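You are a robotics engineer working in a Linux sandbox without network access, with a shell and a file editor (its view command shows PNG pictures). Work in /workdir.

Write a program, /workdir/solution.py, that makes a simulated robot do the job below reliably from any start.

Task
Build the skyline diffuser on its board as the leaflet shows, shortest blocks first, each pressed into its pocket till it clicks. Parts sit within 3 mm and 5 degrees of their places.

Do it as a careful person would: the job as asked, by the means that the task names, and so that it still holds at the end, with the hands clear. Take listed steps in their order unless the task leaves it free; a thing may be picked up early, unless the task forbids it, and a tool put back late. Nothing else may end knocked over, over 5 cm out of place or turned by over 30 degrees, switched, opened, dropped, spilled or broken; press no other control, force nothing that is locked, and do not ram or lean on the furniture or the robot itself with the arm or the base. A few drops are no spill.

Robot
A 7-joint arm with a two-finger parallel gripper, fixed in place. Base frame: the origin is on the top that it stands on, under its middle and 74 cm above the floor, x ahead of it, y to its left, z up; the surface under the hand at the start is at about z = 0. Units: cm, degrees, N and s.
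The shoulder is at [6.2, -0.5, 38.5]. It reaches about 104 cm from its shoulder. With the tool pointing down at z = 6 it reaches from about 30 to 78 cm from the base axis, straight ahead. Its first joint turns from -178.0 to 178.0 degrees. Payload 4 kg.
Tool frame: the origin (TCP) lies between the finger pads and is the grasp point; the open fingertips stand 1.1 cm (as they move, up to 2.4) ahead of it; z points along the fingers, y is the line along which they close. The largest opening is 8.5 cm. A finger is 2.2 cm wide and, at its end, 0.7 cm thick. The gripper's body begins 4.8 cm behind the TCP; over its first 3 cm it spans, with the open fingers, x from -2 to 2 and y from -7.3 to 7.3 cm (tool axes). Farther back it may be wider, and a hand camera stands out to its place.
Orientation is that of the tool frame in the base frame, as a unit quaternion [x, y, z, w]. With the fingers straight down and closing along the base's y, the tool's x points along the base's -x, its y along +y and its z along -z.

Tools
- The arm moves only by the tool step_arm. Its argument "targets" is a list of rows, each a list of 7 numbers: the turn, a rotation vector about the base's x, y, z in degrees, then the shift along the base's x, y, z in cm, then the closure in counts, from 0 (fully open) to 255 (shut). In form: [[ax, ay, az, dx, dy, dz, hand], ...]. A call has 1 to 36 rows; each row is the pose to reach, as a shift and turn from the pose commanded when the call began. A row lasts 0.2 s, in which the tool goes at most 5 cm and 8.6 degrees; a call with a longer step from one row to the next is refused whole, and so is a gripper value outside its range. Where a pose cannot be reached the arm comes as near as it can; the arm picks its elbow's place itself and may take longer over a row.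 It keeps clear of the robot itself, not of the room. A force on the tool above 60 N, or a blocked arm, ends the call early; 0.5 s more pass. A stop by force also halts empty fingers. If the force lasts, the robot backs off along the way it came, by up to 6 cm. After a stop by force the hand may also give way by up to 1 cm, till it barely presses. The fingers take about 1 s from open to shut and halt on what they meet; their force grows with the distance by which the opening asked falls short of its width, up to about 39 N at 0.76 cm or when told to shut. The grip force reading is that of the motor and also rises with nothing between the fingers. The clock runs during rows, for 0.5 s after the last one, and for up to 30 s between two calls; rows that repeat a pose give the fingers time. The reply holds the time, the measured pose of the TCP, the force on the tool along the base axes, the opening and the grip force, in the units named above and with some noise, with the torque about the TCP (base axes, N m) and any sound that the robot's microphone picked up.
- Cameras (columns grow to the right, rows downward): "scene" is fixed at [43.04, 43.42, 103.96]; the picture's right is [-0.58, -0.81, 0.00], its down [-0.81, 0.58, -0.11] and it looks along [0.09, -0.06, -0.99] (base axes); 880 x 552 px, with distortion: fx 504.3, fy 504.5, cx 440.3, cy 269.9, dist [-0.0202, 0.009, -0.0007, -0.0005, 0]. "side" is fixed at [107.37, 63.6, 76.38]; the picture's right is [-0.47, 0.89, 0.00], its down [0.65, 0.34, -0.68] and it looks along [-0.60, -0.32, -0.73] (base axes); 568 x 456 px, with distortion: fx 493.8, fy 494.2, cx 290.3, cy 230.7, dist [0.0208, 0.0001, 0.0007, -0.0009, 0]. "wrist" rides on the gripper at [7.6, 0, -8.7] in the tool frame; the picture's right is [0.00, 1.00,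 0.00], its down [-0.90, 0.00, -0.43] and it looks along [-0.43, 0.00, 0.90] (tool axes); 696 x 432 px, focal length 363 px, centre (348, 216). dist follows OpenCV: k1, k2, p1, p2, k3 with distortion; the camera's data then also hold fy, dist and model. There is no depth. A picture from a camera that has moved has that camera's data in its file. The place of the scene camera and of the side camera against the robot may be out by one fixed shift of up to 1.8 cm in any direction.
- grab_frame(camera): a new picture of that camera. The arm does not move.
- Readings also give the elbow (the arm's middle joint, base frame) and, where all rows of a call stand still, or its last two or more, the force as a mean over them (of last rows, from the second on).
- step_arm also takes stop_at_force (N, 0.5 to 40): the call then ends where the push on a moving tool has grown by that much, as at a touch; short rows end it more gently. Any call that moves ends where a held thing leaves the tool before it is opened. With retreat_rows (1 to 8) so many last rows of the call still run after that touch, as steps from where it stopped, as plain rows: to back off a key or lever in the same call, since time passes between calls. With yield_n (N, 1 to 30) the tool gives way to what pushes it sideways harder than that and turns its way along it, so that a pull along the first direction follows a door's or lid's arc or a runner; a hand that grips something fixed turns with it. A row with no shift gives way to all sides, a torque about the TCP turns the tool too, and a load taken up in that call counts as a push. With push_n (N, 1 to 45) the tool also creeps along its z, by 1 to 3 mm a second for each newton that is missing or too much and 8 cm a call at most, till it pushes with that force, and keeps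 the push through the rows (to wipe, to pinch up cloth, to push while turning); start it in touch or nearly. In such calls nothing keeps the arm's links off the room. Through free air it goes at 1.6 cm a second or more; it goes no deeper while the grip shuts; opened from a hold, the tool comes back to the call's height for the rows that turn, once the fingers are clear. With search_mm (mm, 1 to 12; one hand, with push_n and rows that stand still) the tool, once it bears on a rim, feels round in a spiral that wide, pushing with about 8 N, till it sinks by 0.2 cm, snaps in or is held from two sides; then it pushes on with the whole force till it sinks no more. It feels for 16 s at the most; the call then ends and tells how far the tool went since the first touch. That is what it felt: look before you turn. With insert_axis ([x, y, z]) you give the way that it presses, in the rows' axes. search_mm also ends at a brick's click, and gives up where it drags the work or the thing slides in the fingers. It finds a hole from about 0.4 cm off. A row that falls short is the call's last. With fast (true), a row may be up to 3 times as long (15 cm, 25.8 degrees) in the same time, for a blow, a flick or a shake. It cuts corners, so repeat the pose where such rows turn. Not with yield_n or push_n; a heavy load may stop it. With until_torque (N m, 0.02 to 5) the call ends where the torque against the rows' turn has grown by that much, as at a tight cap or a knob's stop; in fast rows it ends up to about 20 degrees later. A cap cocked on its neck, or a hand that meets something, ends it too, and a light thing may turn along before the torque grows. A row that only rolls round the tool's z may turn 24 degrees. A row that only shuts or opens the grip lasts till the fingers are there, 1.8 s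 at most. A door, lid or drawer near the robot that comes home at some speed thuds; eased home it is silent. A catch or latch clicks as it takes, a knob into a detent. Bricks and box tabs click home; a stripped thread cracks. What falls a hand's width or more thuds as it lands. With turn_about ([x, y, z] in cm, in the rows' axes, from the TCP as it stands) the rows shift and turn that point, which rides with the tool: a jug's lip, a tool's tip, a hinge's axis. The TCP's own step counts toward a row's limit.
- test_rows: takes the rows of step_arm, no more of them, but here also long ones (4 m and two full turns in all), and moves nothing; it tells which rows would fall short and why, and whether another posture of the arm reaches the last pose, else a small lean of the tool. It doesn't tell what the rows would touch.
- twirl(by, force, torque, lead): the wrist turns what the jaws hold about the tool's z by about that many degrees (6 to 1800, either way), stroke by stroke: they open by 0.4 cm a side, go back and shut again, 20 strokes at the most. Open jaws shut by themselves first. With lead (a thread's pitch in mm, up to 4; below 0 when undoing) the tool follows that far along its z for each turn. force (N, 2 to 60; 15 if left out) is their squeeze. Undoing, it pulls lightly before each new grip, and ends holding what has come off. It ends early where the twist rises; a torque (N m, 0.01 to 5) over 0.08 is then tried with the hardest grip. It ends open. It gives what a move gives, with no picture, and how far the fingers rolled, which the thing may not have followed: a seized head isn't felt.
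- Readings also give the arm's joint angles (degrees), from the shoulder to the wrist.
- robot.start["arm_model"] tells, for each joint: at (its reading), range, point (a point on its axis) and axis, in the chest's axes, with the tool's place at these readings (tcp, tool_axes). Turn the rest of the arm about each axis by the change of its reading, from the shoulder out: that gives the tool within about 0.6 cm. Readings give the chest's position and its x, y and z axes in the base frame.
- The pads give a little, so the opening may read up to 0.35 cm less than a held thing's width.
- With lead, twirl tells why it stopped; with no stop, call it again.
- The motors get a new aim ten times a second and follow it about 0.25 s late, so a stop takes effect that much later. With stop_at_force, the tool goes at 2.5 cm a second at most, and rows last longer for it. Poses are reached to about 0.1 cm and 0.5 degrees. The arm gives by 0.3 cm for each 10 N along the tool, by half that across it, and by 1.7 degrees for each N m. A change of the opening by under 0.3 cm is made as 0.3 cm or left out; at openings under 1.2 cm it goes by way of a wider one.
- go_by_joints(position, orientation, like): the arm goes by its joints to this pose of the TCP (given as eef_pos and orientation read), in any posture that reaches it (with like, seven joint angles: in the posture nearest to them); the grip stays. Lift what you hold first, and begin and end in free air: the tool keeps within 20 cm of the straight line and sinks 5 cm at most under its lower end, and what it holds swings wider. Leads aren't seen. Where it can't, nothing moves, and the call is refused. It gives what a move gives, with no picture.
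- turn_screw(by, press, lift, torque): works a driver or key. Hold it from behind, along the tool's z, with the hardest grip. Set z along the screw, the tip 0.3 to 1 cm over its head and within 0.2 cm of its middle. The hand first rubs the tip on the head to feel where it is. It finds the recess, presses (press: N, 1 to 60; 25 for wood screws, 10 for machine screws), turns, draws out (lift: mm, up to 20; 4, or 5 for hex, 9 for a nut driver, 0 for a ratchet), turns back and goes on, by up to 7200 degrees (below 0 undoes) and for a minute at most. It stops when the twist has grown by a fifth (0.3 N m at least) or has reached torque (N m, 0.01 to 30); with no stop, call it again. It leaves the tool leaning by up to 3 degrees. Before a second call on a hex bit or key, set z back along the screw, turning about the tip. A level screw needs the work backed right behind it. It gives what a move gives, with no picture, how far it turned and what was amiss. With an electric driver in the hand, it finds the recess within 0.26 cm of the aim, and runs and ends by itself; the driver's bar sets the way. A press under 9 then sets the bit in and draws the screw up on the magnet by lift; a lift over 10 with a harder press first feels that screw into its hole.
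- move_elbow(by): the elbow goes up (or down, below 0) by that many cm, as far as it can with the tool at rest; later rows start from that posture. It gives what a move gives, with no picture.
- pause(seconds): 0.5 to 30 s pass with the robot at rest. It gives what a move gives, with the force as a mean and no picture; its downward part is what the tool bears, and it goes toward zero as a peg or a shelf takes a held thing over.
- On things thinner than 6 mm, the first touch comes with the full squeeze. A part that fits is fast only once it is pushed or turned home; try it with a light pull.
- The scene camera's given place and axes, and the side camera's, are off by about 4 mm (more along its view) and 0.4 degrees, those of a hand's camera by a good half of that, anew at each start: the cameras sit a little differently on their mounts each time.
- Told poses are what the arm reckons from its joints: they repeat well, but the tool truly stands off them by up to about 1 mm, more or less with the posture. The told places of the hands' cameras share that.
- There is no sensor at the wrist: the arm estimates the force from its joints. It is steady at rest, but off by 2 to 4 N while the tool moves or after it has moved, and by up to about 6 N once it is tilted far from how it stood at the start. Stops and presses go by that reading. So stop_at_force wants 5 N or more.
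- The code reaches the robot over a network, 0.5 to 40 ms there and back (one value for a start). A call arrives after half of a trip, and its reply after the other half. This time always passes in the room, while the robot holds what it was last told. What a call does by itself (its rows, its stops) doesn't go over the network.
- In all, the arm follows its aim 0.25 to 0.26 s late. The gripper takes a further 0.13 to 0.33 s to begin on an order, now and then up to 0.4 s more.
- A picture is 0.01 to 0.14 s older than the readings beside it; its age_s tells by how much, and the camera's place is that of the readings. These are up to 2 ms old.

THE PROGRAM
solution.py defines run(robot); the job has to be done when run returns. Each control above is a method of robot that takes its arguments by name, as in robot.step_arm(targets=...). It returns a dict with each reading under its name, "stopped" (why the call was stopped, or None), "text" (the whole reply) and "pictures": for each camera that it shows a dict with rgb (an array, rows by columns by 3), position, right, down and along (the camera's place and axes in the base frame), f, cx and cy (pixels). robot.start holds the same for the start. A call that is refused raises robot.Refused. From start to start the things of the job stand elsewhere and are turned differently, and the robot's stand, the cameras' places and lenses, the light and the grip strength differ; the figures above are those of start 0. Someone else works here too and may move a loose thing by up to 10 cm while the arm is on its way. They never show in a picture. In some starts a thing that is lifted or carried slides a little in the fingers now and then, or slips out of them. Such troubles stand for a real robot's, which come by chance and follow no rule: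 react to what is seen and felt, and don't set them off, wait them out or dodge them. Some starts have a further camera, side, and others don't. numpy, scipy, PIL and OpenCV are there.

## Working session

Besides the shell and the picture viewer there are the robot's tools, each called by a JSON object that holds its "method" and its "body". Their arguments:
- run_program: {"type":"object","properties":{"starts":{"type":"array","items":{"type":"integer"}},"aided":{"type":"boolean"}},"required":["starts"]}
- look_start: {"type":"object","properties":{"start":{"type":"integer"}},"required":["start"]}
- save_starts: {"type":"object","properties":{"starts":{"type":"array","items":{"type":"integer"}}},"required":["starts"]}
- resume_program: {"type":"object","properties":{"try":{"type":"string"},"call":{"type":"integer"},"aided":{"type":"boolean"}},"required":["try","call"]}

Start 0 reads:
t: 0.0
eef_pos: [53.0, -11.98, 30.84]
orientation: [0.0, 1.0, -0.001, 0.0]
contact_force: [0.0, 0.0, 0.0]
ft_torque: [0.0, 0.0, 0.0]
finger_gap: 8.52
grasp_force: 0.1
joint angles: [16.4, 35.0, 50.9, 88.3, -28.1, 70.3, -140.9]
elbow: [29.7, 6.2, 72.71]
chest position: [-0.01, 0.0, 38.49]
chest axes: [[1.0, 0.0, 0.0], [0.0, 1.0, 0.0], [0.0, 0.0, 1.0]]
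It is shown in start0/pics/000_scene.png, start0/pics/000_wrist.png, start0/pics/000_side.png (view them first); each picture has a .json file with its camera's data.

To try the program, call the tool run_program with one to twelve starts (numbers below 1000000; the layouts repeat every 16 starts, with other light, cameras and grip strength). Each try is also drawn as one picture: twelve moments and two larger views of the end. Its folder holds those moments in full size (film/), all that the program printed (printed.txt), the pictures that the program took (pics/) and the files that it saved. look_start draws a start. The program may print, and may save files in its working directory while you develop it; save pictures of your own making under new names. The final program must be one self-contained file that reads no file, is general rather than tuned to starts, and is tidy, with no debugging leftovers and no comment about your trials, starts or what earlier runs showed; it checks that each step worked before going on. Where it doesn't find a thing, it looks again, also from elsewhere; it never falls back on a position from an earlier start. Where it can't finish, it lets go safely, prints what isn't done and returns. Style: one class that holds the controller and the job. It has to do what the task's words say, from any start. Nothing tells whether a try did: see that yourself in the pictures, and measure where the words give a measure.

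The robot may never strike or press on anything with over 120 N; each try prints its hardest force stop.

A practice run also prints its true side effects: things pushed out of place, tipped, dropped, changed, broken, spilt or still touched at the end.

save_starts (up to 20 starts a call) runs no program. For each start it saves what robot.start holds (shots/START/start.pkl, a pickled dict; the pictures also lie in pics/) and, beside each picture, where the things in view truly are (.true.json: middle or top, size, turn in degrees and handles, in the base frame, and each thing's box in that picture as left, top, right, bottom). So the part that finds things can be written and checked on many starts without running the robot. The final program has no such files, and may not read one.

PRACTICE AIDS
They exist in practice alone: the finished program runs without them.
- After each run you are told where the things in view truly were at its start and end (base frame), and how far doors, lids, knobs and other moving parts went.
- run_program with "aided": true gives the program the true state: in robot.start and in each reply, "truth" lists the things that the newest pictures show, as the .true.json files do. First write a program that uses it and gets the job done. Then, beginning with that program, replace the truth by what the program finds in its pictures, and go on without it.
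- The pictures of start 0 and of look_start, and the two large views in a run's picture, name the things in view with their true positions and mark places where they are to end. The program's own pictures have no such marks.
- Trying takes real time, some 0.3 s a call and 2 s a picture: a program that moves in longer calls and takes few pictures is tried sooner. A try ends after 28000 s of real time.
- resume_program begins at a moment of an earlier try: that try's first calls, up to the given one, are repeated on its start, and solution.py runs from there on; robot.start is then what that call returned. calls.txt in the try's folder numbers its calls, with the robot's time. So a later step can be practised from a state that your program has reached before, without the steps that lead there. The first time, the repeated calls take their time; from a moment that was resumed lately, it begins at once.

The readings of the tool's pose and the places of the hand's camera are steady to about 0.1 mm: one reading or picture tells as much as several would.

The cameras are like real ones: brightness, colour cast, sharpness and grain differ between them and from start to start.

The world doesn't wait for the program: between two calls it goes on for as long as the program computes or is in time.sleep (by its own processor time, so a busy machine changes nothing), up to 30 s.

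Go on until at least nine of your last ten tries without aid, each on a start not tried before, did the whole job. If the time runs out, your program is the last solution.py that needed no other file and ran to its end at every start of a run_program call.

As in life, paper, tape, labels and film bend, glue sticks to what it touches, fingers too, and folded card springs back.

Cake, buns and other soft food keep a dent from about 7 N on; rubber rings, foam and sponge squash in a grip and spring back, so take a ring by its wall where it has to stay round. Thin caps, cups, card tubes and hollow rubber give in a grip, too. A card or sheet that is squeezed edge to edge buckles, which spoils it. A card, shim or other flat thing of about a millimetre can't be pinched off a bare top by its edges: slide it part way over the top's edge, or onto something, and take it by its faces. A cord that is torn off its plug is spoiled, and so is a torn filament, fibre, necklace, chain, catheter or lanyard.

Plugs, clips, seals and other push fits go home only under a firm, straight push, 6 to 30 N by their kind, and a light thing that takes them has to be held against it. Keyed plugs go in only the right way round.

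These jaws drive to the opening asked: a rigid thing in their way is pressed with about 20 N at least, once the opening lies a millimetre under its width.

```bash
cd /workdir; ls -laR . | head -50; for f in start0/pics/*.json; do echo $f; cat $f; echo; done; nproc; free -g; python3 -c "import cv2, scipy, numpy, sys; print(cv2.__version__, scipy.__version__, numpy.__version__, sys.version)"
```

```text
.:
total 16
drwxr-xr-x  4 agent agent 4096 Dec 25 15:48 .
drwxr-xr-x 22 root  root  4096 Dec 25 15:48 ..
drwxr-xr-x  2 agent agent 4096 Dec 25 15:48 pics
drwxr-xr-x  3 agent agent 4096 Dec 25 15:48 start0

./pics:
total 8
drwxr-xr-x 2 agent agent 4096 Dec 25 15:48 .
drwxr-xr-x 4 agent agent 4096 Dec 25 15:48 ..

./start0:
total 12
drwxr-xr-x 3 agent agent 4096 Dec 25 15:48 .
drwxr-xr-x 4 agent agent 4096 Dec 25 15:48 ..
drwxr-xr-x 2 agent agent 4096 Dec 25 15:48 pics

./start0/pics:
total 1476
drwxr-xr-x 2 agent agent   4096 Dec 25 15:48 .
drwxr-xr-x 3 agent agent   4096 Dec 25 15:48 ..
-rw-r--r-- 1 agent agent    274 Jan  1  1970 000_scene.json
-rw-r--r-- 1 agent agent 694714 Jan  1  1970 000_scene.png
-rw-r--r-- 1 agent agent    270 Jan  1  1970 000_side.json
-rw-r--r-- 1 agent agent 401693 Jan  1  1970 000_side.png
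-rw-r--r-- 1 agent agent    192 Jan  1  1970 000_wrist.json
-rw-r--r-- 1 agent agent 387334 Jan  1  1970 000_wrist.png
start0/pics/000_scene.json
{"position": [43.04, 43.42, 103.96], "right": [-0.5847, -0.8113, 0.0], "down": [-0.8064, 0.5811, -0.1097], "along": [0.089, -0.0642, -0.994], "f": 504.3, "cx": 440.3, "cy": 269.9, "fy": 504.5, "dist": [-0.0202, 0.009, -0.0007, -0.0005, 0], "model": "radial", "age_s": 0.088}
start0/pics/000_side.json
{"position": [107.37, 63.6, 76.38], "right": [-0.4656, 0.885, 0.0], "down": [0.6482, 0.341, -0.6809], "along": [-0.6026, -0.317, -0.7324], "f": 493.8, "cx": 290.3, "cy": 230.7, "fy": 494.2, "dist": [0.0208, 0.0001, 0.0007, -0.0009, 0], "model": "radial", "age_s": 0.124}
start0/pics/000_wrist.json
{"position": [45.5, -12.07, 39.5], "right": [-0.0008, 1.0, -0.001], "down": [0.9028, 0.0012, 0.4302], "along": [0.4302, -0.0006, -0.9028], "f": 362.8, "cx": 348.0, "cy": 216.0, "age_s": 0.044}
2
               total        used        free      shared  buff/cache   available
Mem:               3           0           3           0           0           3
Swap:              0           0           0
4.12.0 1.16.1 2.3.5 3.13.15 (main, Aug  5 2026, 12:25:43) [GCC 15.3.0]
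```

View /workdir/start0/pics/000_scene.png

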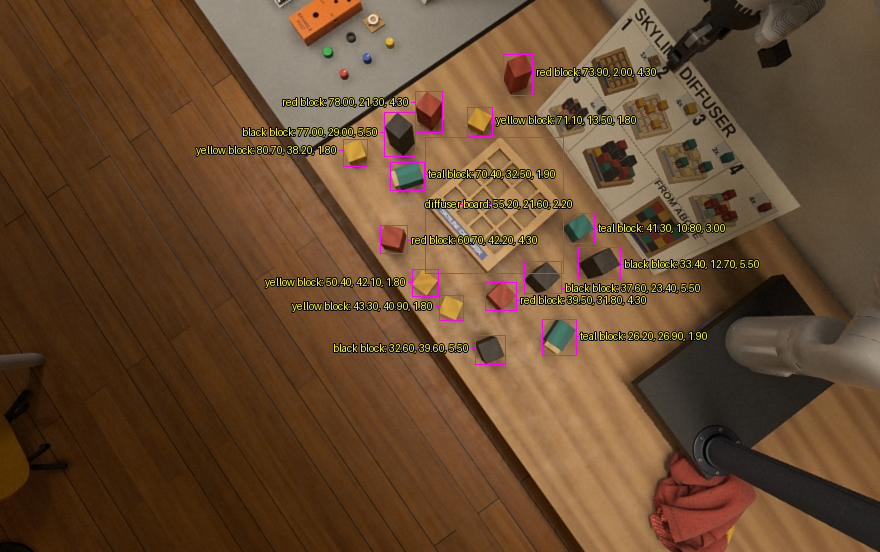

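View /workdir/start0/pics/000_wrist.png

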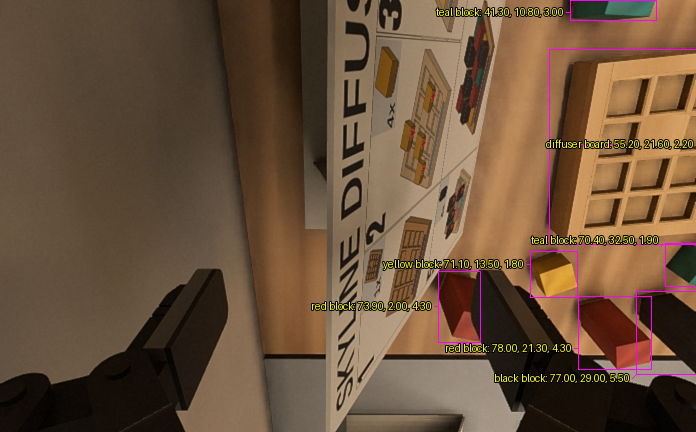

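View /workdir/start0/pics/000_side.png

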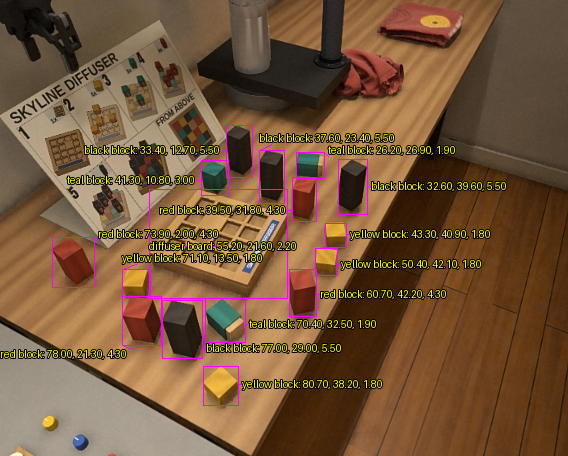

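{"method": "save_starts", "body": {"starts": [0,1,2,3,4,5,6,7,8,9,10,11,12,13,14,15]}}

```text
shots/0: start.pkl, pics/000_scene.true.json, pics/000_wrist.true.json, pics/000_side.true.json
shots/1: start.pkl, pics/000_scene.true.json, pics/000_wrist.true.json, pics/000_side.true.json
shots/2: start.pkl, pics/000_scene.true.json, pics/000_wrist.true.json, pics/000_side.true.json
shots/3: start.pkl, pics/000_scene.true.json, pics/000_wrist.true.json, pics/000_side.true.json
shots/4: start.pkl, pics/000_scene.true.json, pics/000_wrist.true.json, pics/000_side.true.json
shots/5: start.pkl, pics/000_scene.true.json, pics/000_wrist.true.json, pics/000_side.true.json
shots/6: start.pkl, pics/000_scene.true.json, pics/000_wrist.true.json, pics/000_side.true.json
shots/7: start.pkl, pics/000_scene.true.json, pics/000_wrist.true.json, pics/000_side.true.json
shots/8: start.pkl, pics/000_scene.true.json, pics/000_wrist.true.json, pics/000_side.true.json
shots/9: start.pkl, pics/000_scene.true.json, pics/000_wrist.true.json, pics/000_side.true.json
shots/10: start.pkl, pics/000_scene.true.json, pics/000_wrist.true.json, pics/000_side.true.json
shots/11: start.pkl, pics/000_scene.true.json, pics/000_wrist.true.json, pics/000_side.true.json
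shots/12: start.pkl, pics/000_scene.true.json, pics/000_wrist.true.json, pics/000_side.true.json
shots/13: start.pkl, pics/000_scene.true.json, pics/000_wrist.true.json, pics/000_side.true.json
shots/14: start.pkl, pics/000_scene.true.json, pics/000_wrist.true.json, pics/000_side.true.json
shots/15: start.pkl, pics/000_scene.true.json, pics/000_wrist.true.json, pics/000_side.true.json
```

```bash
cd /workdir; ls -R shots | head -40; cat shots/0/pics/*scene*.true.json; pip list 2>/dev/null
```

```text
shots:
0
1
10
11
12
13
14
15
2
3
4
5
6
7
8
9

shots/0:
pics
start.pkl

shots/0/pics:
000_scene.json
000_scene.png
000_scene.true.json
000_side.json
000_side.png
000_side.true.json
000_wrist.json
000_wrist.png
000_wrist.true.json

shots/1:
pics
start.pkl

shots/1/pics:
000_scene.json
000_scene.png
{"time_s": 0.0, "things": [{"name": "diffuser board", "centre": [55.2, 21.6, 2.2], "size": [18.8, 20.4, 4.4], "yaw": -174.0, "tilt": 0, "foot_top_z": [0.0, 4.4], "box": [425, 137, 563, 273]}, {"name": "yellow block", "centre": [50.4, 42.1, 1.8], "size": [3.8, 3.8, 3.5], "yaw": 108.0, "tilt": 0, "foot_top_z": [0.0, 3.5], "box": [412, 269, 438, 296]}, {"name": "yellow block", "centre": [80.7, 38.2, 1.8], "size": [3.8, 3.8, 3.5], "yaw": 165.0, "tilt": 0, "foot_top_z": [0.0, 3.5], "box": [343, 139, 367, 166]}, {"name": "yellow block", "centre": [43.3, 40.9, 1.8], "size": [3.8, 3.8, 3.5], "yaw": -149.0, "tilt": 0, "foot_top_z": [0.0, 3.5], "box": [439, 295, 463, 320]}, {"name": "yellow block", "centre": [71.1, 13.5, 1.8], "size": [3.8, 3.8, 3.5], "yaw": -154.0, "tilt": 0, "foot_top_z": [0.0, 3.5], "box": [467, 107, 492, 136]}, {"name": "teal block", "centre": [70.4, 32.5, 1.9], "size": [3.8, 3.8, 6.0], "yaw": 73.0, "tilt": 90, "foot_top_z": [0.0, 3.8], "box": [390, 162, 424, 190]}, {"name":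 "teal block", "centre": [26.2, 26.9, 1.9], "size": [3.8, 3.8, 6.0], "yaw": 110.0, "tilt": 90, "foot_top_z": [0.0, 3.8], "box": [542, 319, 576, 355]}, {"name": "teal block", "centre": [41.3, 10.8, 3.0], "size": [3.8, 3.8, 6.0], "yaw": 177.0, "tilt": 0, "foot_top_z": [0.0, 6.0], "box": [563, 213, 594, 243]}, {"name": "red block", "centre": [60.7, 42.2, 4.3], "size": [3.8, 3.8, 8.5], "yaw": -139.0, "tilt": 0, "foot_top_z": [0.0, 8.5], "box": [380, 225, 407, 253]}, {"name": "red block", "centre": [78.0, 21.3, 4.3], "size": [3.8, 3.8, 8.5], "yaw": -162.0, "tilt": 0, "foot_top_z": [0.0, 8.5], "box": [415, 91, 442, 132]}, {"name": "red block", "centre": [39.5, 31.8, 4.3], "size": [3.8, 3.8, 8.5], "yaw": -172.0, "tilt": 0, "foot_top_z": [0.0, 8.5], "box": [485, 282, 516, 310]}, {"name": "red block", "centre": [73.9, 2.0, 4.3], "size": [3.8, 3.8, 8.5], "yaw": 167.0, "tilt": 0, "foot_top_z": [0.0, 8.5], "box": [503, 54, 532, 95]}, {"name": "black block", "centre": [32.6, 39.6, 5.5], "size": [3.8, 3.8, 11.0], "yaw": 167.0, "tilt": 0, "foot_top_z": [0.0, 11.0], "box": [475, 335, 505, 364]}, {"name": "black block", "centre": [77.0, 29.0, 5.5], "size": [3.8, 3.8, 11.0], "yaw": -166.0, "tilt": 0, "foot_top_z": [0.0, 11.0], "box": [384, 112, 415, 156]}, {"name": "black block", "centre": [37.6, 23.4, 5.5], "size": [3.8, 3.8, 11.0], "yaw": -173.0, "tilt": 0, "foot_top_z": [0.0, 11.0], "box": [524, 261, 561, 293]}, {"name": "black block", "centre": [33.4, 12.7, 5.5], "size": [3.8, 3.8, 11.0], "yaw": 175.0, "tilt": 0, "foot_top_z": [0.0, 11.0], "box": [578, 247, 620, 279]}]}
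```

```bash
cd /workdir; mkdir -p v; cat > dump.py <<'E'
import pickle, json, glob, numpy as np
for s in range(16):
    st=pickle.load(open(f'shots/{s}/start.pkl','rb'))
    if s==0:
        for k,v in st.items():
            if k!='pictures': print(k, v)
    print('=== start',s, st['eef_pos'], st['orientation'], list(st['pictures']))
    for c,p in st['pictures'].items():
        print('  ',c,p['rgb'].shape,np.round(p['position'],1),np.round(p['along'],2),p['f'])
    T={}
    for c in st['pictures']:
        for t in json.load(open(f'shots/{s}/pics/000_{c}.true.json'))['things']:
            T[(t['name'],tuple(t['centre']))]=t
    for t in T.values():
        print('     ',t['name'],t['centre'],t['size'],t['yaw'],t['tilt'], {k:v for k,v in t.items() if k not in('name','centre','size','yaw','tilt','box','foot_top_z')})
E
python3 dump.py
```

```text
stopped None
text t: 0.0
eef_pos: [53.0, -11.98, 30.84]
orientation: [0.0, 1.0, -0.001, 0.0]
contact_force: [0.0, 0.0, 0.0]
ft_torque: [0.0, 0.0, 0.0]
finger_gap: 8.52
grasp_force: 0.1
joint angles: [16.4, 35.0, 50.9, 88.3, -28.1, 70.3, -140.9]
elbow: [29.7, 6.2, 72.71]
chest position: [-0.01, 0.0, 38.49]
chest axes: [[1.0, 0.0, 0.0], [0.0, 1.0, 0.0], [0.0, 0.0, 1.0]]
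t 0.0
eef_pos [53.0, -11.98, 30.84]
orientation [0.0, 1.0, -0.001, 0.0]
contact_force [0.0, 0.0, 0.0]
ft_torque [0.0, 0.0, 0.0]
finger_gap 8.52
grasp_force 0.1
joint angles [16.4, 35.0, 50.9, 88.3, -28.1, 70.3, -140.9]
elbow [29.7, 6.2, 72.71]
chest position [-0.01, 0.0, 38.49]
chest axes [[1.0, 0.0, 0.0], [0.0, 1.0, 0.0], [0.0, 0.0, 1.0]]
arm_model {'at': [16.39, 34.97, 50.86, 88.31, -28.12, 70.26, -140.91], 'range': [[-175.0, 175.0], [-126.0, 126.0], [-175.0, 175.0], [2.0, 145.0], [-175.0, 175.0], [-117.0, 117.0], [-175.0, 175.0]], 'point': [[6.0, 0.0, -12.83], [6.15, -0.52, 0.0], [17.9, 2.27, 17.24], [29.74, 6.18, 34.2], [45.25, -5.69, 26.88], [53.0, -11.96, 23.31], [53.01, -11.96, 6.56]], 'axis': [[0.0, 0.0, 1.0], [-0.2821, 0.9594, 0.0], [-0.5499, -0.1617, -0.8195], [0.4317, 0.7849, -0.4445], [-0.7309, 0.5932, 0.3375], [0.6299, 0.7767, -0.0009], [0.0004, 0.0009, 1.0]], 'slides': [False, False, False, False, False, False, False], 'tcp': [53.0, -11.97, -7.64], 'tool_axes': [[-1.0, -0.0008, 0.0004], [-0.0008, 1.0, -0.0009], [-0.0004, -0.0009, -1.0]]}
=== start 0 [53.0, -11.98, 30.84] [0.0, 1.0, -0.001, 0.0] ['scene', 'wrist', 'side']
   scene (552, 880, 3) [ 43.   43.4 104. ] [ 0.09 -0.06 -0.99] 504.3
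   wrist (432, 696, 3) [ 45.5 -12.1  39.5] [ 0.43 -0.   -0.9 ] 362.8
   side (456, 568, 3) [107.4  63.6  76.4] [-0.6  -0.32 -0.73] 493.8
      diffuser board [55.2, 21.6, 2.2] [18.8, 20.4, 4.4] -174.0 0 {}
      yellow block [50.4, 42.1, 1.8] [3.8, 3.8, 3.5] 108.0 0 {}
      yellow block [80.7, 38.2, 1.8] [3.8, 3.8, 3.5] 165.0 0 {}
      yellow block [43.3, 40.9, 1.8] [3.8, 3.8, 3.5] -149.0 0 {}
      yellow block [71.1, 13.5, 1.8] [3.8, 3.8, 3.5] -154.0 0 {}
      teal block [70.4, 32.5, 1.9] [3.8, 3.8, 6.0] 73.0 90 {}
      teal block [26.2, 26.9, 1.9] [3.8, 3.8, 6.0] 110.0 90 {}
      teal block [41.3, 10.8, 3.0] [3.8, 3.8, 6.0] 177.0 0 {}
      red block [60.7, 42.2, 4.3] [3.8, 3.8, 8.5] -139.0 0 {}
      red block [78.0, 21.3, 4.3] [3.8, 3.8, 8.5] -162.0 0 {}
      red block [39.5, 31.8, 4.3] [3.8, 3.8, 8.5] -172.0 0 {}
      red block [73.9, 2.0, 4.3] [3.8, 3.8, 8.5] 167.0 0 {}
      black block [32.6, 39.6, 5.5] [3.8, 3.8, 11.0] 167.0 0 {}
      black block [77.0, 29.0, 5.5] [3.8, 3.8, 11.0] -166.0 0 {}
      black block [37.6, 23.4, 5.5] [3.8, 3.8, 11.0] -173.0 0 {}
      black block [33.4, 12.7, 5.5] [3.8, 3.8, 11.0] 175.0 0 {}
=== start 1 [19.51, -52.07, 25.41] [-0.001, 1.0, 0.0, 0.0] ['scene', 'wrist', 'side']
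   scene (552, 880, 3) [ 42.  -25.3 106. ] [ 0.06  0.01 -1.  ] 546.0
   wrist (432, 696, 3) [ 12.  -52.1  34. ] [ 0.43  0.   -0.9 ] 362.8
   side (456, 568, 3) [115.  -38.4  72.4] [-0.72  0.14 -0.67] 537.3
      diffuser board [44.1, -36.6, 2.2] [18.8, 20.4, 4.4] 130.0 0 {}
      yellow block [45.3, -13.2, 1.8] [3.8, 3.8, 3.5] 146.0 0 {}
      yellow block [71.2, -41.7, 1.8] [3.8, 3.8, 3.5] -75.0 0 {}
      yellow block [27.6, -15.0, 1.8] [3.8, 3.8, 3.5] 163.0 0 {}
      yellow block [42.9, -58.7, 1.8] [3.8, 3.8, 3.5] 152.0 0 {}
      teal block [56.9, -44.7, 3.0] [3.8, 3.8, 6.0] 127.0 0 {}
      teal block [22.5, -18.9, 3.0] [3.8, 3.8, 6.0] 142.0 0 {}
      teal block [27.2, -43.7, 3.0] [3.8, 3.8, 6.0] 103.0 0 {}
      red block [62.6, -39.7, 4.3] [3.8, 3.8, 8.5] 113.0 0 {}
      red block [54.1, -50.7, 4.3] [3.8, 3.8, 8.5] 140.0 0 {}
      red block [35.6, -23.3, 4.3] [3.8, 3.8, 8.5] 128.0 0 {}
      red block [53.1, -61.6, 1.9] [3.8, 3.8, 8.5] -98.0 90 {}
      black block [32.8, -7.6, 5.5] [3.8, 3.8, 11.0] 117.0 0 {}
      black block [62.6, -50.9, 5.5] [3.8, 3.8, 11.0] 143.0 0 {}
      black block [30.4, -28.1, 5.5] [3.8, 3.8, 11.0] -168.0 0 {}
      black block [19.5, -26.2, 5.5] [3.8, 3.8, 11.0] 124.0 0 {}
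=== start 2 [16.94, 45.96, 25.26] [0.0, 1.0, 0.0, 0.0] ['scene', 'wrist', 'side']
   scene (552, 880, 3) [35.4 60.7 97.9] [-0.07 -0.2  -0.98] 547.1
   wrist (432, 696, 3) [ 9.4 46.1 33.9] [ 0.43  0.   -0.9 ] 362.8
   side (456, 568, 3) [ 51.4 109.2  60.3] [-0.22 -0.78 -0.58] 511.5
      diffuser board [43.2, 37.1, 2.2] [18.8, 20.4, 4.4] -132.0 0 {}
      yellow block [16.5, 38.5, 1.8] [3.8, 3.8, 3.5] -59.0 0 {}
      yellow block [42.6, 67.5, 1.8] [3.8, 3.8, 3.5] 118.0 0 {}
      yellow block [24.9, 17.8, 1.8] [3.8, 3.8, 3.5] -115.0 0 {}
      yellow block [60.1, 40.8, 1.8] [3.8, 3.8, 3.5] -141.0 0 {}
      teal block [48.2, 54.4, 3.0] [3.8, 3.8, 6.0] -172.0 0 {}
      teal block [24.5, 31.7, 3.0] [3.8, 3.8, 6.0] -117.0 0 {}
      teal block [37.6, 19.0, 3.0] [3.8, 3.8, 6.0] -114.0 0 {}
      red block [35.2, 58.8, 4.3] [3.8, 3.8, 8.5] -137.0 0 {}
      red block [55.0, 51.7, 4.3] [3.8, 3.8, 8.5] -112.0 0 {}
      red block [23.3, 43.7, 4.3] [3.8, 3.8, 8.5] -151.0 0 {}
      red block [65.1, 48.9, 1.9] [3.8, 3.8, 8.5] -174.0 90 {}
      black block [14.5, 23.3, 5.5] [3.8, 3.8, 11.0] -148.0 0 {}
      black block [52.4, 59.8, 5.5] [3.8, 3.8, 11.0] -143.0 0 {}
      black block [31.5, 26.6, 1.9] [3.8, 3.8, 11.0] -175.0 90 {}
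      black block [29.1, 12.6, 5.5] [3.8, 3.8, 11.0] -147.0 0 {}
=== start 3 [49.35, -23.49, 30.24] [0.0, 1.0, 0.0, 0.0] ['scene', 'wrist', 'side']
   scene (552, 880, 3) [52.5 24.3 97.4] [ 0.1  -0.17 -0.98] 487.7
   wrist (432, 696, 3) [ 41.8 -23.4  38.9] [ 0.43  0.   -0.9 ] 362.8
   side (456, 568, 3) [154.4  23.8  84.2] [-0.78 -0.16 -0.6 ] 611.5
      diffuser board [62.1, 3.4, 2.2] [18.8, 20.4, 4.4] 177.0 0 {}
      yellow block [46.2, 13.4, 1.8] [3.8, 3.8, 3.5] 150.0 0 {}
      yellow block [86.2, 8.5, 1.8] [3.8, 3.8, 3.5] -42.0 0 {}
      yellow block [40.4, 2.1, 1.8] [3.8, 3.8, 3.5] 159.0 0 {}
      yellow block [74.1, -12.5, 1.8] [3.8, 3.8, 3.5] -170.0 0 {}
      teal block [77.3, 4.3, 3.0] [3.8, 3.8, 6.0] 172.0 0 {}
      teal block [38.4, -4.4, 3.0] [3.8, 3.8, 6.0] -166.0 0 {}
      teal block [41.7, -12.9, 3.0] [3.8, 3.8, 6.0] 173.0 0 {}
      red block [76.4, 13.5, 4.3] [3.8, 3.8, 8.5] 177.0 0 {}
      red block [86.1, -2.9, 4.3] [3.8, 3.8, 8.5] 167.0 0 {}
      red block [47.5, -1.2, 4.3] [3.8, 3.8, 8.5] -152.0 0 {}
      red block [84.1, -8.9, 4.3] [3.8, 3.8, 8.5] -173.0 0 {}
      black block [36.7, 10.0, 5.5] [3.8, 3.8, 11.0] -174.0 0 {}
      black block [77.7, -4.0, 5.5] [3.8, 3.8, 11.0] -177.0 0 {}
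      black block [55.6, -12.2, 5.5] [3.8, 3.8, 11.0] 171.0 0 {}
      black block [34.5, -13.3, 5.5] [3.8, 3.8, 11.0] -164.0 0 {}
=== start 4 [48.21, -33.99, 32.79] [0.001, 1.0, 0.0, 0.0] ['scene', 'wrist', 'side']
   scene (552, 880, 3) [ 12.4 -24.2  99.5] [ 0.21 -0.23 -0.95] 667.4
   wrist (432, 696, 3) [ 40.7 -34.1  41.5] [ 0.43 -0.   -0.9 ] 362.8
   side (456, 568, 3) [25.8 29.2 70.9] [ 0.05 -0.77 -0.63] 598.8
      diffuser board [26.3, -46.2, 2.2] [18.8, 20.4, 4.4] 137.0 0 {}
      yellow block [21.3, -28.3, 1.8] [3.8, 3.8, 3.5] 1.0 0 {}
      yellow block [57.0, -53.8, 1.8] [3.8, 3.8, 3.5] 134.0 0 {}
      yellow block [16.0, -23.9, 1.8] [3.8, 3.8, 3.5] 130.0 0 {}
      yellow block [30.9, -62.9, 1.8] [3.8, 3.8, 3.5] -98.0 0 {}
      teal block [43.9, -40.9, 3.0] [3.8, 3.8, 6.0] 136.0 0 {}
      teal block [11.2, -29.7, 3.0] [3.8, 3.8, 6.0] 162.0 0 {}
      teal block [9.0, -41.7, 3.0] [3.8, 3.8, 6.0] 135.0 0 {}
      red block [52.2, -43.6, 4.3] [3.8, 3.8, 8.5] 157.0 0 {}
      red block [43.3, -63.0, 4.3] [3.8, 3.8, 8.5] 101.0 0 {}
      red block [32.2, -29.9, 4.3] [3.8, 3.8, 8.5] 150.0 0 {}
      red block [37.6, -68.6, 4.3] [3.8, 3.8, 8.5] 121.0 0 {}
      black block [24.3, -16.9, 5.5] [3.8, 3.8, 11.0] 142.0 0 {}
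      black block [48.7, -55.4, 5.5] [3.8, 3.8, 11.0] 128.0 0 {}
      black block [17.3, -36.0, 5.5] [3.8, 3.8, 11.0] 137.0 0 {}
      black block [6.1, -34.7, 5.5] [3.8, 3.8, 11.0] 125.0 0 {}
=== start 5 [52.53, -14.14, 26.97] [-0.001, 1.0, -0.001, 0.001] ['scene', 'wrist', 'side']
   scene (552, 880, 3) [ 46.8 -28.2  99.4] [-0.1  -0.13 -0.99] 542.8
   wrist (432, 696, 3) [ 45.  -14.   35.6] [ 0.43 -0.   -0.9 ] 362.8
   side (456, 568, 3) [123.  -68.2  90.3] [-0.72  0.24 -0.66] 611.5
      diffuser board [29.0, -48.1, 2.2] [18.8, 20.4, 4.4] 138.0 0 {}
      yellow block [33.8, -27.6, 1.8] [3.8, 3.8, 3.5] -34.0 0 {}
      yellow block [59.2, -50.3, 1.8] [3.8, 3.8, 3.5] -43.0 0 {}
      yellow block [23.9, -33.2, 1.8] [3.8, 3.8, 3.5] 132.0 0 {}
      yellow block [34.8, -63.5, 1.8] [3.8, 3.8, 3.5] -135.0 0 {}
      teal block [44.5, -55.5, 1.9] [3.8, 3.8, 6.0] 138.0 90 {}
      teal block [12.1, -23.5, 1.9] [3.8, 3.8, 6.0] -147.0 90 {}
      teal block [11.7, -45.3, 3.0] [3.8, 3.8, 6.0] 122.0 0 {}
      red block [47.8, -43.4, 4.3] [3.8, 3.8, 8.5] 128.0 0 {}
      red block [50.4, -60.9, 4.3] [3.8, 3.8, 8.5] 138.0 0 {}
      red block [38.5, -34.1, 4.3] [3.8, 3.8, 8.5] 146.0 0 {}
      red block [39.8, -73.7, 4.3] [3.8, 3.8, 8.5] 167.0 0 {}
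      black block [26.4, -23.4, 5.5] [3.8, 3.8, 11.0] 142.0 0 {}
      black block [41.4, -61.0, 5.5] [3.8, 3.8, 11.0] 160.0 0 {}
      black block [18.5, -37.7, 5.5] [3.8, 3.8, 11.0] 140.0 0 {}
      black block [8.1, -36.0, 5.5] [3.8, 3.8, 11.0] 102.0 0 {}
=== start 6 [48.23, -25.1, 36.15] [0.0, 1.0, 0.0, 0.0] ['scene', 'wrist', 'side']
   scene (552, 880, 3) [ 60.7  36.2 137.6] [-0.12 -0.28 -0.95] 733.8
   wrist (432, 696, 3) [ 40.6 -25.   44.8] [ 0.43 -0.   -0.9 ] 362.8
   side (456, 568, 3) [-14.1  44.5 112.6] [ 0.49 -0.37 -0.79] 611.5
      diffuser board [55.9, -6.0, 2.2] [18.8, 20.4, 4.4] -177.0 0 {}
      yellow block [48.7, 9.2, 1.8] [3.8, 3.8, 3.5] -74.0 0 {}
      yellow block [75.3, 7.1, 1.8] [3.8, 3.8, 3.5] 171.0 0 {}
      yellow block [29.8, 1.1, 1.8] [3.8, 3.8, 3.5] 172.0 0 {}
      yellow block [71.7, -14.9, 1.8] [3.8, 3.8, 3.5] -175.0 0 {}
      teal block [73.0, -0.1, 3.0] [3.8, 3.8, 6.0] 155.0 0 {}
      teal block [29.4, -10.2, 1.9] [3.8, 3.8, 6.0] 126.0 90 {}
      teal block [40.2, -19.3, 3.0] [3.8, 3.8, 6.0] 154.0 0 {}
      red block [62.0, 11.8, 4.3] [3.8, 3.8, 8.5] 173.0 0 {}
      red block [72.9, -7.9, 4.3] [3.8, 3.8, 8.5] -177.0 0 {}
      red block [40.6, 0.2, 4.3] [3.8, 3.8, 8.5] -177.0 0 {}
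      red block [82.5, -13.3, 4.3] [3.8, 3.8, 8.5] -172.0 0 {}
      black block [29.5, 9.2, 5.5] [3.8, 3.8, 11.0] 175.0 0 {}
      black block [79.1, -1.8, 5.5] [3.8, 3.8, 11.0] 175.0 0 {}
      black block [41.8, -8.4, 5.5] [3.8, 3.8, 11.0] 173.0 0 {}
      black block [30.9, -19.2, 5.5] [3.8, 3.8, 11.0] 153.0 0 {}
=== start 7 [53.7, -8.06, 25.59] [-0.001, 1.0, 0.0, 0.0] ['scene', 'wrist', 'side']
   scene (552, 880, 3) [ 37.1 -12.1  97.7] [-0.05 -0.18 -0.98] 495.0
   wrist (432, 696, 3) [46.1 -8.1 34.3] [ 0.43  0.   -0.9 ] 362.8
   side (456, 568, 3) [108.  -35.2  60.6] [-0.82  0.03 -0.57] 576.4
      diffuser board [32.3, -39.9, 2.2] [18.8, 20.4, 4.4] 135.0 0 {}
      yellow block [32.8, -16.1, 1.8] [3.8, 3.8, 3.5] 148.0 0 {}
      yellow block [60.1, -46.1, 1.8] [3.8, 3.8, 3.5] 161.0 0 {}
      yellow block [24.6, -13.9, 1.8] [3.8, 3.8, 3.5] 110.0 0 {}
      yellow block [33.8, -58.9, 1.8] [3.8, 3.8, 3.5] 146.0 0 {}
      teal block [44.7, -47.8, 3.0] [3.8, 3.8, 6.0] 111.0 0 {}
      teal block [10.5, -23.0, 1.9] [3.8, 3.8, 6.0] 37.0 90 {}
      teal block [14.0, -38.1, 1.9] [3.8, 3.8, 6.0] -39.0 90 {}
      red block [50.0, -42.8, 1.9] [3.8, 3.8, 8.5] -67.0 90 {}
      red block [39.5, -53.2, 4.3] [3.8, 3.8, 8.5] 138.0 0 {}
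      red block [41.1, -25.2, 4.3] [3.8, 3.8, 8.5] 107.0 0 {}
      red block [42.6, -63.1, 4.3] [3.8, 3.8, 8.5] 125.0 0 {}
      black block [27.9, -20.7, 5.5] [3.8, 3.8, 11.0] 142.0 0 {}
      black block [52.4, -55.8, 5.5] [3.8, 3.8, 11.0] 141.0 0 {}
      black block [21.0, -31.9, 1.9] [3.8, 3.8, 11.0] 20.0 90 {}
      black block [6.4, -30.4, 5.5] [3.8, 3.8, 11.0] 110.0 0 {}
=== start 8 [51.58, 1.27, 29.02] [0.0, 1.0, 0.0, 0.0] ['scene', 'wrist', 'side']
   scene (552, 880, 3) [ 52.9  34.8 100.6] [ 0.02 -0.33 -0.94] 582.0
   wrist (432, 696, 3) [44.1  1.2 37.7] [ 0.43 -0.   -0.9 ] 362.8
   side (456, 568, 3) [130.6  80.3  79.6] [-0.62 -0.58 -0.53] 611.5
      diffuser board [63.2, -6.4, 2.2] [18.8, 20.4, 4.4] 179.0 0 {}
      yellow block [49.0, 13.2, 1.8] [3.8, 3.8, 3.5] -78.0 0 {}
      yellow block [81.4, 7.8, 1.8] [3.8, 3.8, 3.5] -146.0 0 {}
      yellow block [34.7, 2.0, 1.8] [3.8, 3.8, 3.5] -172.0 0 {}
      yellow block [81.1, -14.4, 1.8] [3.8, 3.8, 3.5] 159.0 0 {}
      teal block [78.7, -0.9, 3.0] [3.8, 3.8, 6.0] 167.0 0 {}
      teal block [42.3, -6.7, 3.0] [3.8, 3.8, 6.0] 179.0 0 {}
      teal block [48.5, -14.4, 3.0] [3.8, 3.8, 6.0] 171.0 0 {}
      red block [73.8, 10.2, 4.3] [3.8, 3.8, 8.5] 169.0 0 {}
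      red block [77.2, -6.9, 4.3] [3.8, 3.8, 8.5] -173.0 0 {}
      red block [44.4, -0.7, 4.3] [3.8, 3.8, 8.5] -166.0 0 {}
      red block [79.8, -22.7, 4.3] [3.8, 3.8, 8.5] -171.0 0 {}
      black block [38.2, 12.0, 5.5] [3.8, 3.8, 11.0] -177.0 0 {}
      black block [86.8, 0.2, 5.5] [3.8, 3.8, 11.0] 160.0 0 {}
      black block [49.7, -7.8, 5.5] [3.8, 3.8, 11.0] 175.0 0 {}
      black block [38.8, -14.4, 5.5] [3.8, 3.8, 11.0] -163.0 0 {}
=== start 9 [54.04, 6.21, 35.37] [0.0, 1.0, 0.0, 0.001] ['scene', 'wrist', 'side']
   scene (552, 880, 3) [ 61.6 -18.4 104.8] [-0.1   0.05 -0.99] 618.4
   wrist (432, 696, 3) [46.5  6.3 44. ] [ 0.43  0.   -0.9 ] 362.8
   side (456, 568, 3) [94.4 37.4 85.3] [-0.47 -0.4  -0.79] 519.1
      diffuser board [59.1, -8.3, 2.2] [18.8, 20.4, 4.4] -178.0 0 {}
      yellow block [46.4, 6.7, 1.8] [3.8, 3.8, 3.5] 158.0 0 {}
      yellow block [80.9, 4.9, 1.8] [3.8, 3.8, 3.5] 174.0 0 {}
      yellow block [33.5, -5.0, 1.8] [3.8, 3.8, 3.5] -172.0 0 {}
      yellow block [76.9, -20.3, 1.8] [3.8, 3.8, 3.5] 178.0 0 {}
      teal block [75.3, -4.1, 3.0] [3.8, 3.8, 6.0] 149.0 0 {}
      teal block [38.3, -12.6, 3.0] [3.8, 3.8, 6.0] -166.0 0 {}
      teal block [41.3, -20.2, 3.0] [3.8, 3.8, 6.0] -174.0 0 {}
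      red block [73.5, 2.1, 4.3] [3.8, 3.8, 8.5] 175.0 0 {}
      red block [73.2, -12.1, 4.3] [3.8, 3.8, 8.5] -159.0 0 {}
      red block [45.4, -7.1, 4.3] [3.8, 3.8, 8.5] -175.0 0 {}
      red block [85.6, -19.6, 4.3] [3.8, 3.8, 8.5] 161.0 0 {}
      black block [36.2, 3.5, 5.5] [3.8, 3.8, 11.0] -167.0 0 {}
      black block [84.8, -5.8, 5.5] [3.8, 3.8, 11.0] 167.0 0 {}
      black block [45.0, -13.8, 5.5] [3.8, 3.8, 11.0] -171.0 0 {}
      black block [33.2, -19.1, 5.5] [3.8, 3.8, 11.0] -159.0 0 {}
=== start 10 [52.06, -3.56, 26.52] [0.0, 1.0, 0.001, 0.0] ['scene', 'wrist', 'side']
   scene (552, 880, 3) [74.7 31.6 99.7] [-0.24 -0.22 -0.95] 550.3
   wrist (432, 696, 3) [44.4 -3.5 35.2] [ 0.43  0.   -0.9 ] 362.8
   side (456, 568, 3) [ 0.7 52.8 64.5] [ 0.61 -0.55 -0.57] 563.4
      diffuser board [54.5, -1.3, 2.2] [18.8, 20.4, 4.4] 180.0 0 {}
      yellow block [44.6, 12.8, 1.8] [3.8, 3.8, 3.5] -178.0 0 {}
      yellow block [73.4, 3.8, 1.8] [3.8, 3.8, 3.5] 157.0 0 {}
      yellow block [31.3, 8.2, 1.8] [3.8, 3.8, 3.5] -164.0 0 {}
      yellow block [70.8, -14.2, 1.8] [3.8, 3.8, 3.5] 144.0 0 {}
      teal block [72.3, 11.7, 3.0] [3.8, 3.8, 6.0] -167.0 0 {}
      teal block [33.2, -4.1, 3.0] [3.8, 3.8, 6.0] -161.0 0 {}
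      teal block [39.7, -12.4, 3.0] [3.8, 3.8, 6.0] 169.0 0 {}
      red block [68.8, 18.4, 4.3] [3.8, 3.8, 8.5] -173.0 0 {}
      red block [83.3, -0.9, 4.3] [3.8, 3.8, 8.5] 180.0 0 {}
      red block [39.3, 5.1, 4.3] [3.8, 3.8, 8.5] -171.0 0 {}
      red block [73.0, -4.1, 4.3] [3.8, 3.8, 8.5] -148.0 0 {}
      black block [35.2, 16.8, 5.5] [3.8, 3.8, 11.0] 161.0 0 {}
      black block [80.2, 5.6, 5.5] [3.8, 3.8, 11.0] -179.0 0 {}
      black block [41.0, -2.0, 5.5] [3.8, 3.8, 11.0] -179.0 0 {}
      black block [32.4, -12.6, 5.5] [3.8, 3.8, 11.0] 156.0 0 {}
=== start 11 [-7.69, -46.44, 34.73] [-0.001, 1.0, 0.0, -0.001] ['scene', 'wrist', 'side']
   scene (552, 880, 3) [ 55.8 -17.9 101.4] [-0.29 -0.24 -0.92] 524.2
   wrist (432, 696, 3) [-15.1 -46.5  43.4] [ 0.43  0.   -0.9 ] 362.8
   side (456, 568, 3) [103.8 -55.4  70. ] [-0.78  0.22 -0.58] 537.3
      diffuser board [25.0, -46.0, 2.2] [18.8, 20.4, 4.4] 127.0 0 {}
      yellow block [29.0, -19.5, 1.8] [3.8, 3.8, 3.5] 3.0 0 {}
      yellow block [50.0, -51.0, 1.8] [3.8, 3.8, 3.5] 155.0 0 {}
      yellow block [19.4, -21.4, 1.8] [3.8, 3.8, 3.5] 134.0 0 {}
      yellow block [31.9, -64.3, 1.8] [3.8, 3.8, 3.5] 155.0 0 {}
      teal block [43.5, -37.3, 3.0] [3.8, 3.8, 6.0] 139.0 0 {}
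      teal block [11.6, -28.3, 3.0] [3.8, 3.8, 6.0] 141.0 0 {}
      teal block [6.8, -42.3, 3.0] [3.8, 3.8, 6.0] 136.0 0 {}
      red block [51.8, -42.1, 4.3] [3.8, 3.8, 8.5] 117.0 0 {}
      red block [38.9, -57.9, 4.3] [3.8, 3.8, 8.5] 137.0 0 {}
      red block [21.9, -28.5, 4.3] [3.8, 3.8, 8.5] 139.0 0 {}
      red block [42.9, -65.0, 4.3] [3.8, 3.8, 8.5] 103.0 0 {}
      black block [23.1, -16.4, 5.5] [3.8, 3.8, 11.0] 144.0 0 {}
      black block [47.8, -57.6, 5.5] [3.8, 3.8, 11.0] 123.0 0 {}
      black block [15.9, -34.4, 5.5] [3.8, 3.8, 11.0] 129.0 0 {}
      black block [6.0, -33.2, 5.5] [3.8, 3.8, 11.0] 140.0 0 {}
=== start 12 [54.22, 4.27, 27.83] [0.0, 1.0, 0.001, 0.002] ['scene', 'wrist', 'side']
   scene (552, 880, 3) [ 47.6  31.9 100. ] [ 0.06 -0.21 -0.98] 574.3
   wrist (432, 696, 3) [46.5  4.2 36.5] [ 0.43  0.   -0.9 ] 362.8
   side (456, 568, 3) [121.6  54.5 109.6] [-0.54 -0.37 -0.76] 611.5
      diffuser board [61.0, -0.4, 2.2] [18.8, 20.4, 4.4] -180.0 0 {}
      yellow block [47.4, 13.9, 1.8] [3.8, 3.8, 3.5] -178.0 0 {}
      yellow block [77.6, 4.4, 1.8] [3.8, 3.8, 3.5] -2.0 0 {}
      yellow block [46.7, 7.7, 1.8] [3.8, 3.8, 3.5] 171.0 0 {}
      yellow block [74.8, -15.1, 1.8] [3.8, 3.8, 3.5] 146.0 0 {}
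      teal block [68.3, 16.0, 3.0] [3.8, 3.8, 6.0] 160.0 0 {}
      teal block [39.0, -12.8, 3.0] [3.8, 3.8, 6.0] 157.0 0 {}
      teal block [46.9, -15.2, 3.0] [3.8, 3.8, 6.0] -165.0 0 {}
      red block [78.2, 15.6, 4.3] [3.8, 3.8, 8.5] -166.0 0 {}
      red block [83.2, -3.9, 4.3] [3.8, 3.8, 8.5] -164.0 0 {}
      red block [54.7, 15.9, 4.3] [3.8, 3.8, 8.5] 173.0 0 {}
      red block [85.3, -17.4, 4.3] [3.8, 3.8, 8.5] -163.0 0 {}
      black block [38.5, 14.0, 5.5] [3.8, 3.8, 11.0] -137.0 0 {}
      black block [74.4, -3.7, 5.5] [3.8, 3.8, 11.0] -179.0 0 {}
      black block [47.8, -3.7, 1.9] [3.8, 3.8, 11.0] -62.0 90 {}
      black block [31.7, -2.6, 5.5] [3.8, 3.8, 11.0] 155.0 0 {}
=== start 13 [36.58, -43.91, 26.39] [0.0, 1.0, 0.0, 0.0] ['scene', 'wrist', 'side']
   scene (552, 880, 3) [ 73.6   0.5 107.8] [-0.2   0.06 -0.98] 557.5
   wrist (432, 696, 3) [ 29. -44.  35.] [ 0.43  0.   -0.9 ] 362.8
   side (456, 568, 3) [-3.1 32.6 69.6] [ 0.65 -0.43 -0.63] 460.6
      diffuser board [61.3, -8.3, 2.2] [18.8, 20.4, 4.4] -169.0 0 {}
      yellow block [55.0, 9.0, 1.8] [3.8, 3.8, 3.5] -114.0 0 {}
      yellow block [86.4, 9.5, 1.8] [3.8, 3.8, 3.5] 147.0 0 {}
      yellow block [35.4, 2.2, 1.8] [3.8, 3.8, 3.5] 153.0 0 {}
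      yellow block [76.0, -18.5, 1.8] [3.8, 3.8, 3.5] -179.0 0 {}
      teal block [76.3, 2.0, 3.0] [3.8, 3.8, 6.0] 166.0 0 {}
      teal block [38.5, -8.8, 3.0] [3.8, 3.8, 6.0] -142.0 0 {}
      teal block [40.7, -15.9, 3.0] [3.8, 3.8, 6.0] 172.0 0 {}
      red block [65.0, 9.5, 4.3] [3.8, 3.8, 8.5] -160.0 0 {}
      red block [83.3, 0.2, 4.3] [3.8, 3.8, 8.5] -171.0 0 {}
      red block [44.1, 2.9, 4.3] [3.8, 3.8, 8.5] -175.0 0 {}
      red block [82.8, -17.4, 4.3] [3.8, 3.8, 8.5] -170.0 0 {}
      black block [38.0, 9.1, 5.5] [3.8, 3.8, 11.0] 169.0 0 {}
      black block [78.1, -8.6, 5.5] [3.8, 3.8, 11.0] -176.0 0 {}
      black block [44.7, -7.9, 5.5] [3.8, 3.8, 11.0] -176.0 0 {}
      black block [34.7, -15.2, 5.5] [3.8, 3.8, 11.0] -172.0 0 {}
=== start 14 [51.34, -15.53, 35.73] [0.0, 1.0, 0.001, 0.0] ['scene', 'wrist', 'side']
   scene (552, 880, 3) [68.4 24.8 97. ] [-0.1  -0.32 -0.94] 703.2
   wrist (432, 696, 3) [ 43.8 -15.4  44.4] [ 0.43  0.   -0.9 ] 362.8
   side (456, 568, 3) [ 0.3 27.9 67.3] [ 0.7  -0.36 -0.62] 591.6
      diffuser board [59.3, -11.1, 2.2] [18.8, 20.4, 4.4] -178.0 0 {}
      yellow block [49.9, 7.8, 1.8] [3.8, 3.8, 3.5] 25.0 0 {}
      yellow block [87.1, 5.2, 1.8] [3.8, 3.8, 3.5] -66.0 0 {}
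      yellow block [33.6, -12.2, 1.8] [3.8, 3.8, 3.5] 154.0 0 {}
      yellow block [74.7, -24.3, 1.8] [3.8, 3.8, 3.5] -161.0 0 {}
      teal block [64.0, 5.3, 1.9] [3.8, 3.8, 6.0] 87.0 90 {}
      teal block [44.1, -3.9, 3.0] [3.8, 3.8, 6.0] 175.0 0 {}
      teal block [43.9, -21.2, 3.0] [3.8, 3.8, 6.0] 164.0 0 {}
      red block [78.1, 1.4, 4.3] [3.8, 3.8, 8.5] -175.0 0 {}
      red block [73.7, -12.9, 4.3] [3.8, 3.8, 8.5] 160.0 0 {}
      red block [56.7, 5.3, 4.3] [3.8, 3.8, 8.5] -179.0 0 {}
      red block [86.7, -21.7, 4.3] [3.8, 3.8, 8.5] -156.0 0 {}
      black block [40.0, 4.7, 5.5] [3.8, 3.8, 11.0] -147.0 0 {}
      black block [82.3, -5.9, 5.5] [3.8, 3.8, 11.0] 158.0 0 {}
      black block [45.3, -11.6, 5.5] [3.8, 3.8, 11.0] -172.0 0 {}
      black block [34.3, -18.9, 5.5] [3.8, 3.8, 11.0] -178.0 0 {}
=== start 15 [39.15, 37.73, 31.4] [0.0, 1.0, 0.0, 0.0] ['scene', 'wrist', 'side']
   scene (552, 880, 3) [ 56.5  23.8 100.8] [ 0.01 -0.22 -0.97] 620.2
   wrist (432, 696, 3) [31.4 37.8 40.1] [ 0.43 -0.   -0.9 ] 362.8
   side (456, 568, 3) [125.5  10.5  70.4] [-0.75 -0.09 -0.66] 530.0
      diffuser board [62.1, 0.5, 2.2] [18.8, 20.4, 4.4] -176.0 0 {}
      yellow block [47.7, 16.8, 1.8] [3.8, 3.8, 3.5] -71.0 0 {}
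      yellow block [85.0, 9.7, 1.8] [3.8, 3.8, 3.5] -179.0 0 {}
      yellow block [37.9, 7.2, 1.8] [3.8, 3.8, 3.5] -170.0 0 {}
      yellow block [76.7, -14.4, 1.8] [3.8, 3.8, 3.5] -174.0 0 {}
      teal block [76.0, 4.8, 3.0] [3.8, 3.8, 6.0] -177.0 0 {}
      teal block [36.4, -7.4, 1.9] [3.8, 3.8, 6.0] -50.0 90 {}
      teal block [44.1, -14.1, 1.9] [3.8, 3.8, 6.0] -109.0 90 {}
      red block [76.8, 11.0, 4.3] [3.8, 3.8, 8.5] 154.0 0 {}
      red block [76.0, -3.5, 4.3] [3.8, 3.8, 8.5] 174.0 0 {}
      red block [56.0, 15.7, 4.3] [3.8, 3.8, 8.5] -180.0 0 {}
      red block [82.8, -12.7, 4.3] [3.8, 3.8, 8.5] -161.0 0 {}
      black block [35.1, 14.4, 5.5] [3.8, 3.8, 11.0] -176.0 0 {}
      black block [83.0, 3.6, 5.5] [3.8, 3.8, 11.0] 176.0 0 {}
      black block [45.4, -2.2, 5.5] [3.8, 3.8, 11.0] 166.0 0 {}
      black block [36.6, -14.8, 5.5] [3.8, 3.8, 11.0] 169.0 0 {}
```

```bash
cd /workdir; cat > mont.py <<'E'
import pickle, cv2, numpy as np
S=[pickle.load(open(f'shots/{s}/start.pkl','rb')) for s in range(16)]
for cam in ('scene','side','wrist'):
    for g in range(4):
        ims=[S[g*4+i]['pictures'][cam]['rgb'][:,:,::-1].copy() for i in range(4)]
        for i,im in enumerate(ims): cv2.putText(im,str(g*4+i),(5,25),0,0.9,(0,255,0),2)
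        cv2.imwrite(f'v/{cam}{g}.png',np.vstack([np.hstack(ims[:2]),np.hstack(ims[2:])]))
im=S[0]['pictures']['scene']['rgb'][0:300,330:820,::-1]
cv2.imwrite('v/a.png',cv2.resize(im,None,fx=3,fy=3,interpolation=cv2.INTER_CUBIC))
im=S[0]['pictures']['side']['rgb'][0:420,0:400,::-1]
cv2.imwrite('v/b.png',cv2.resize(im,None,fx=3,fy=3,interpolation=cv2.INTER_CUBIC))
E
python3 mont.py
```

```text
(no output)
```

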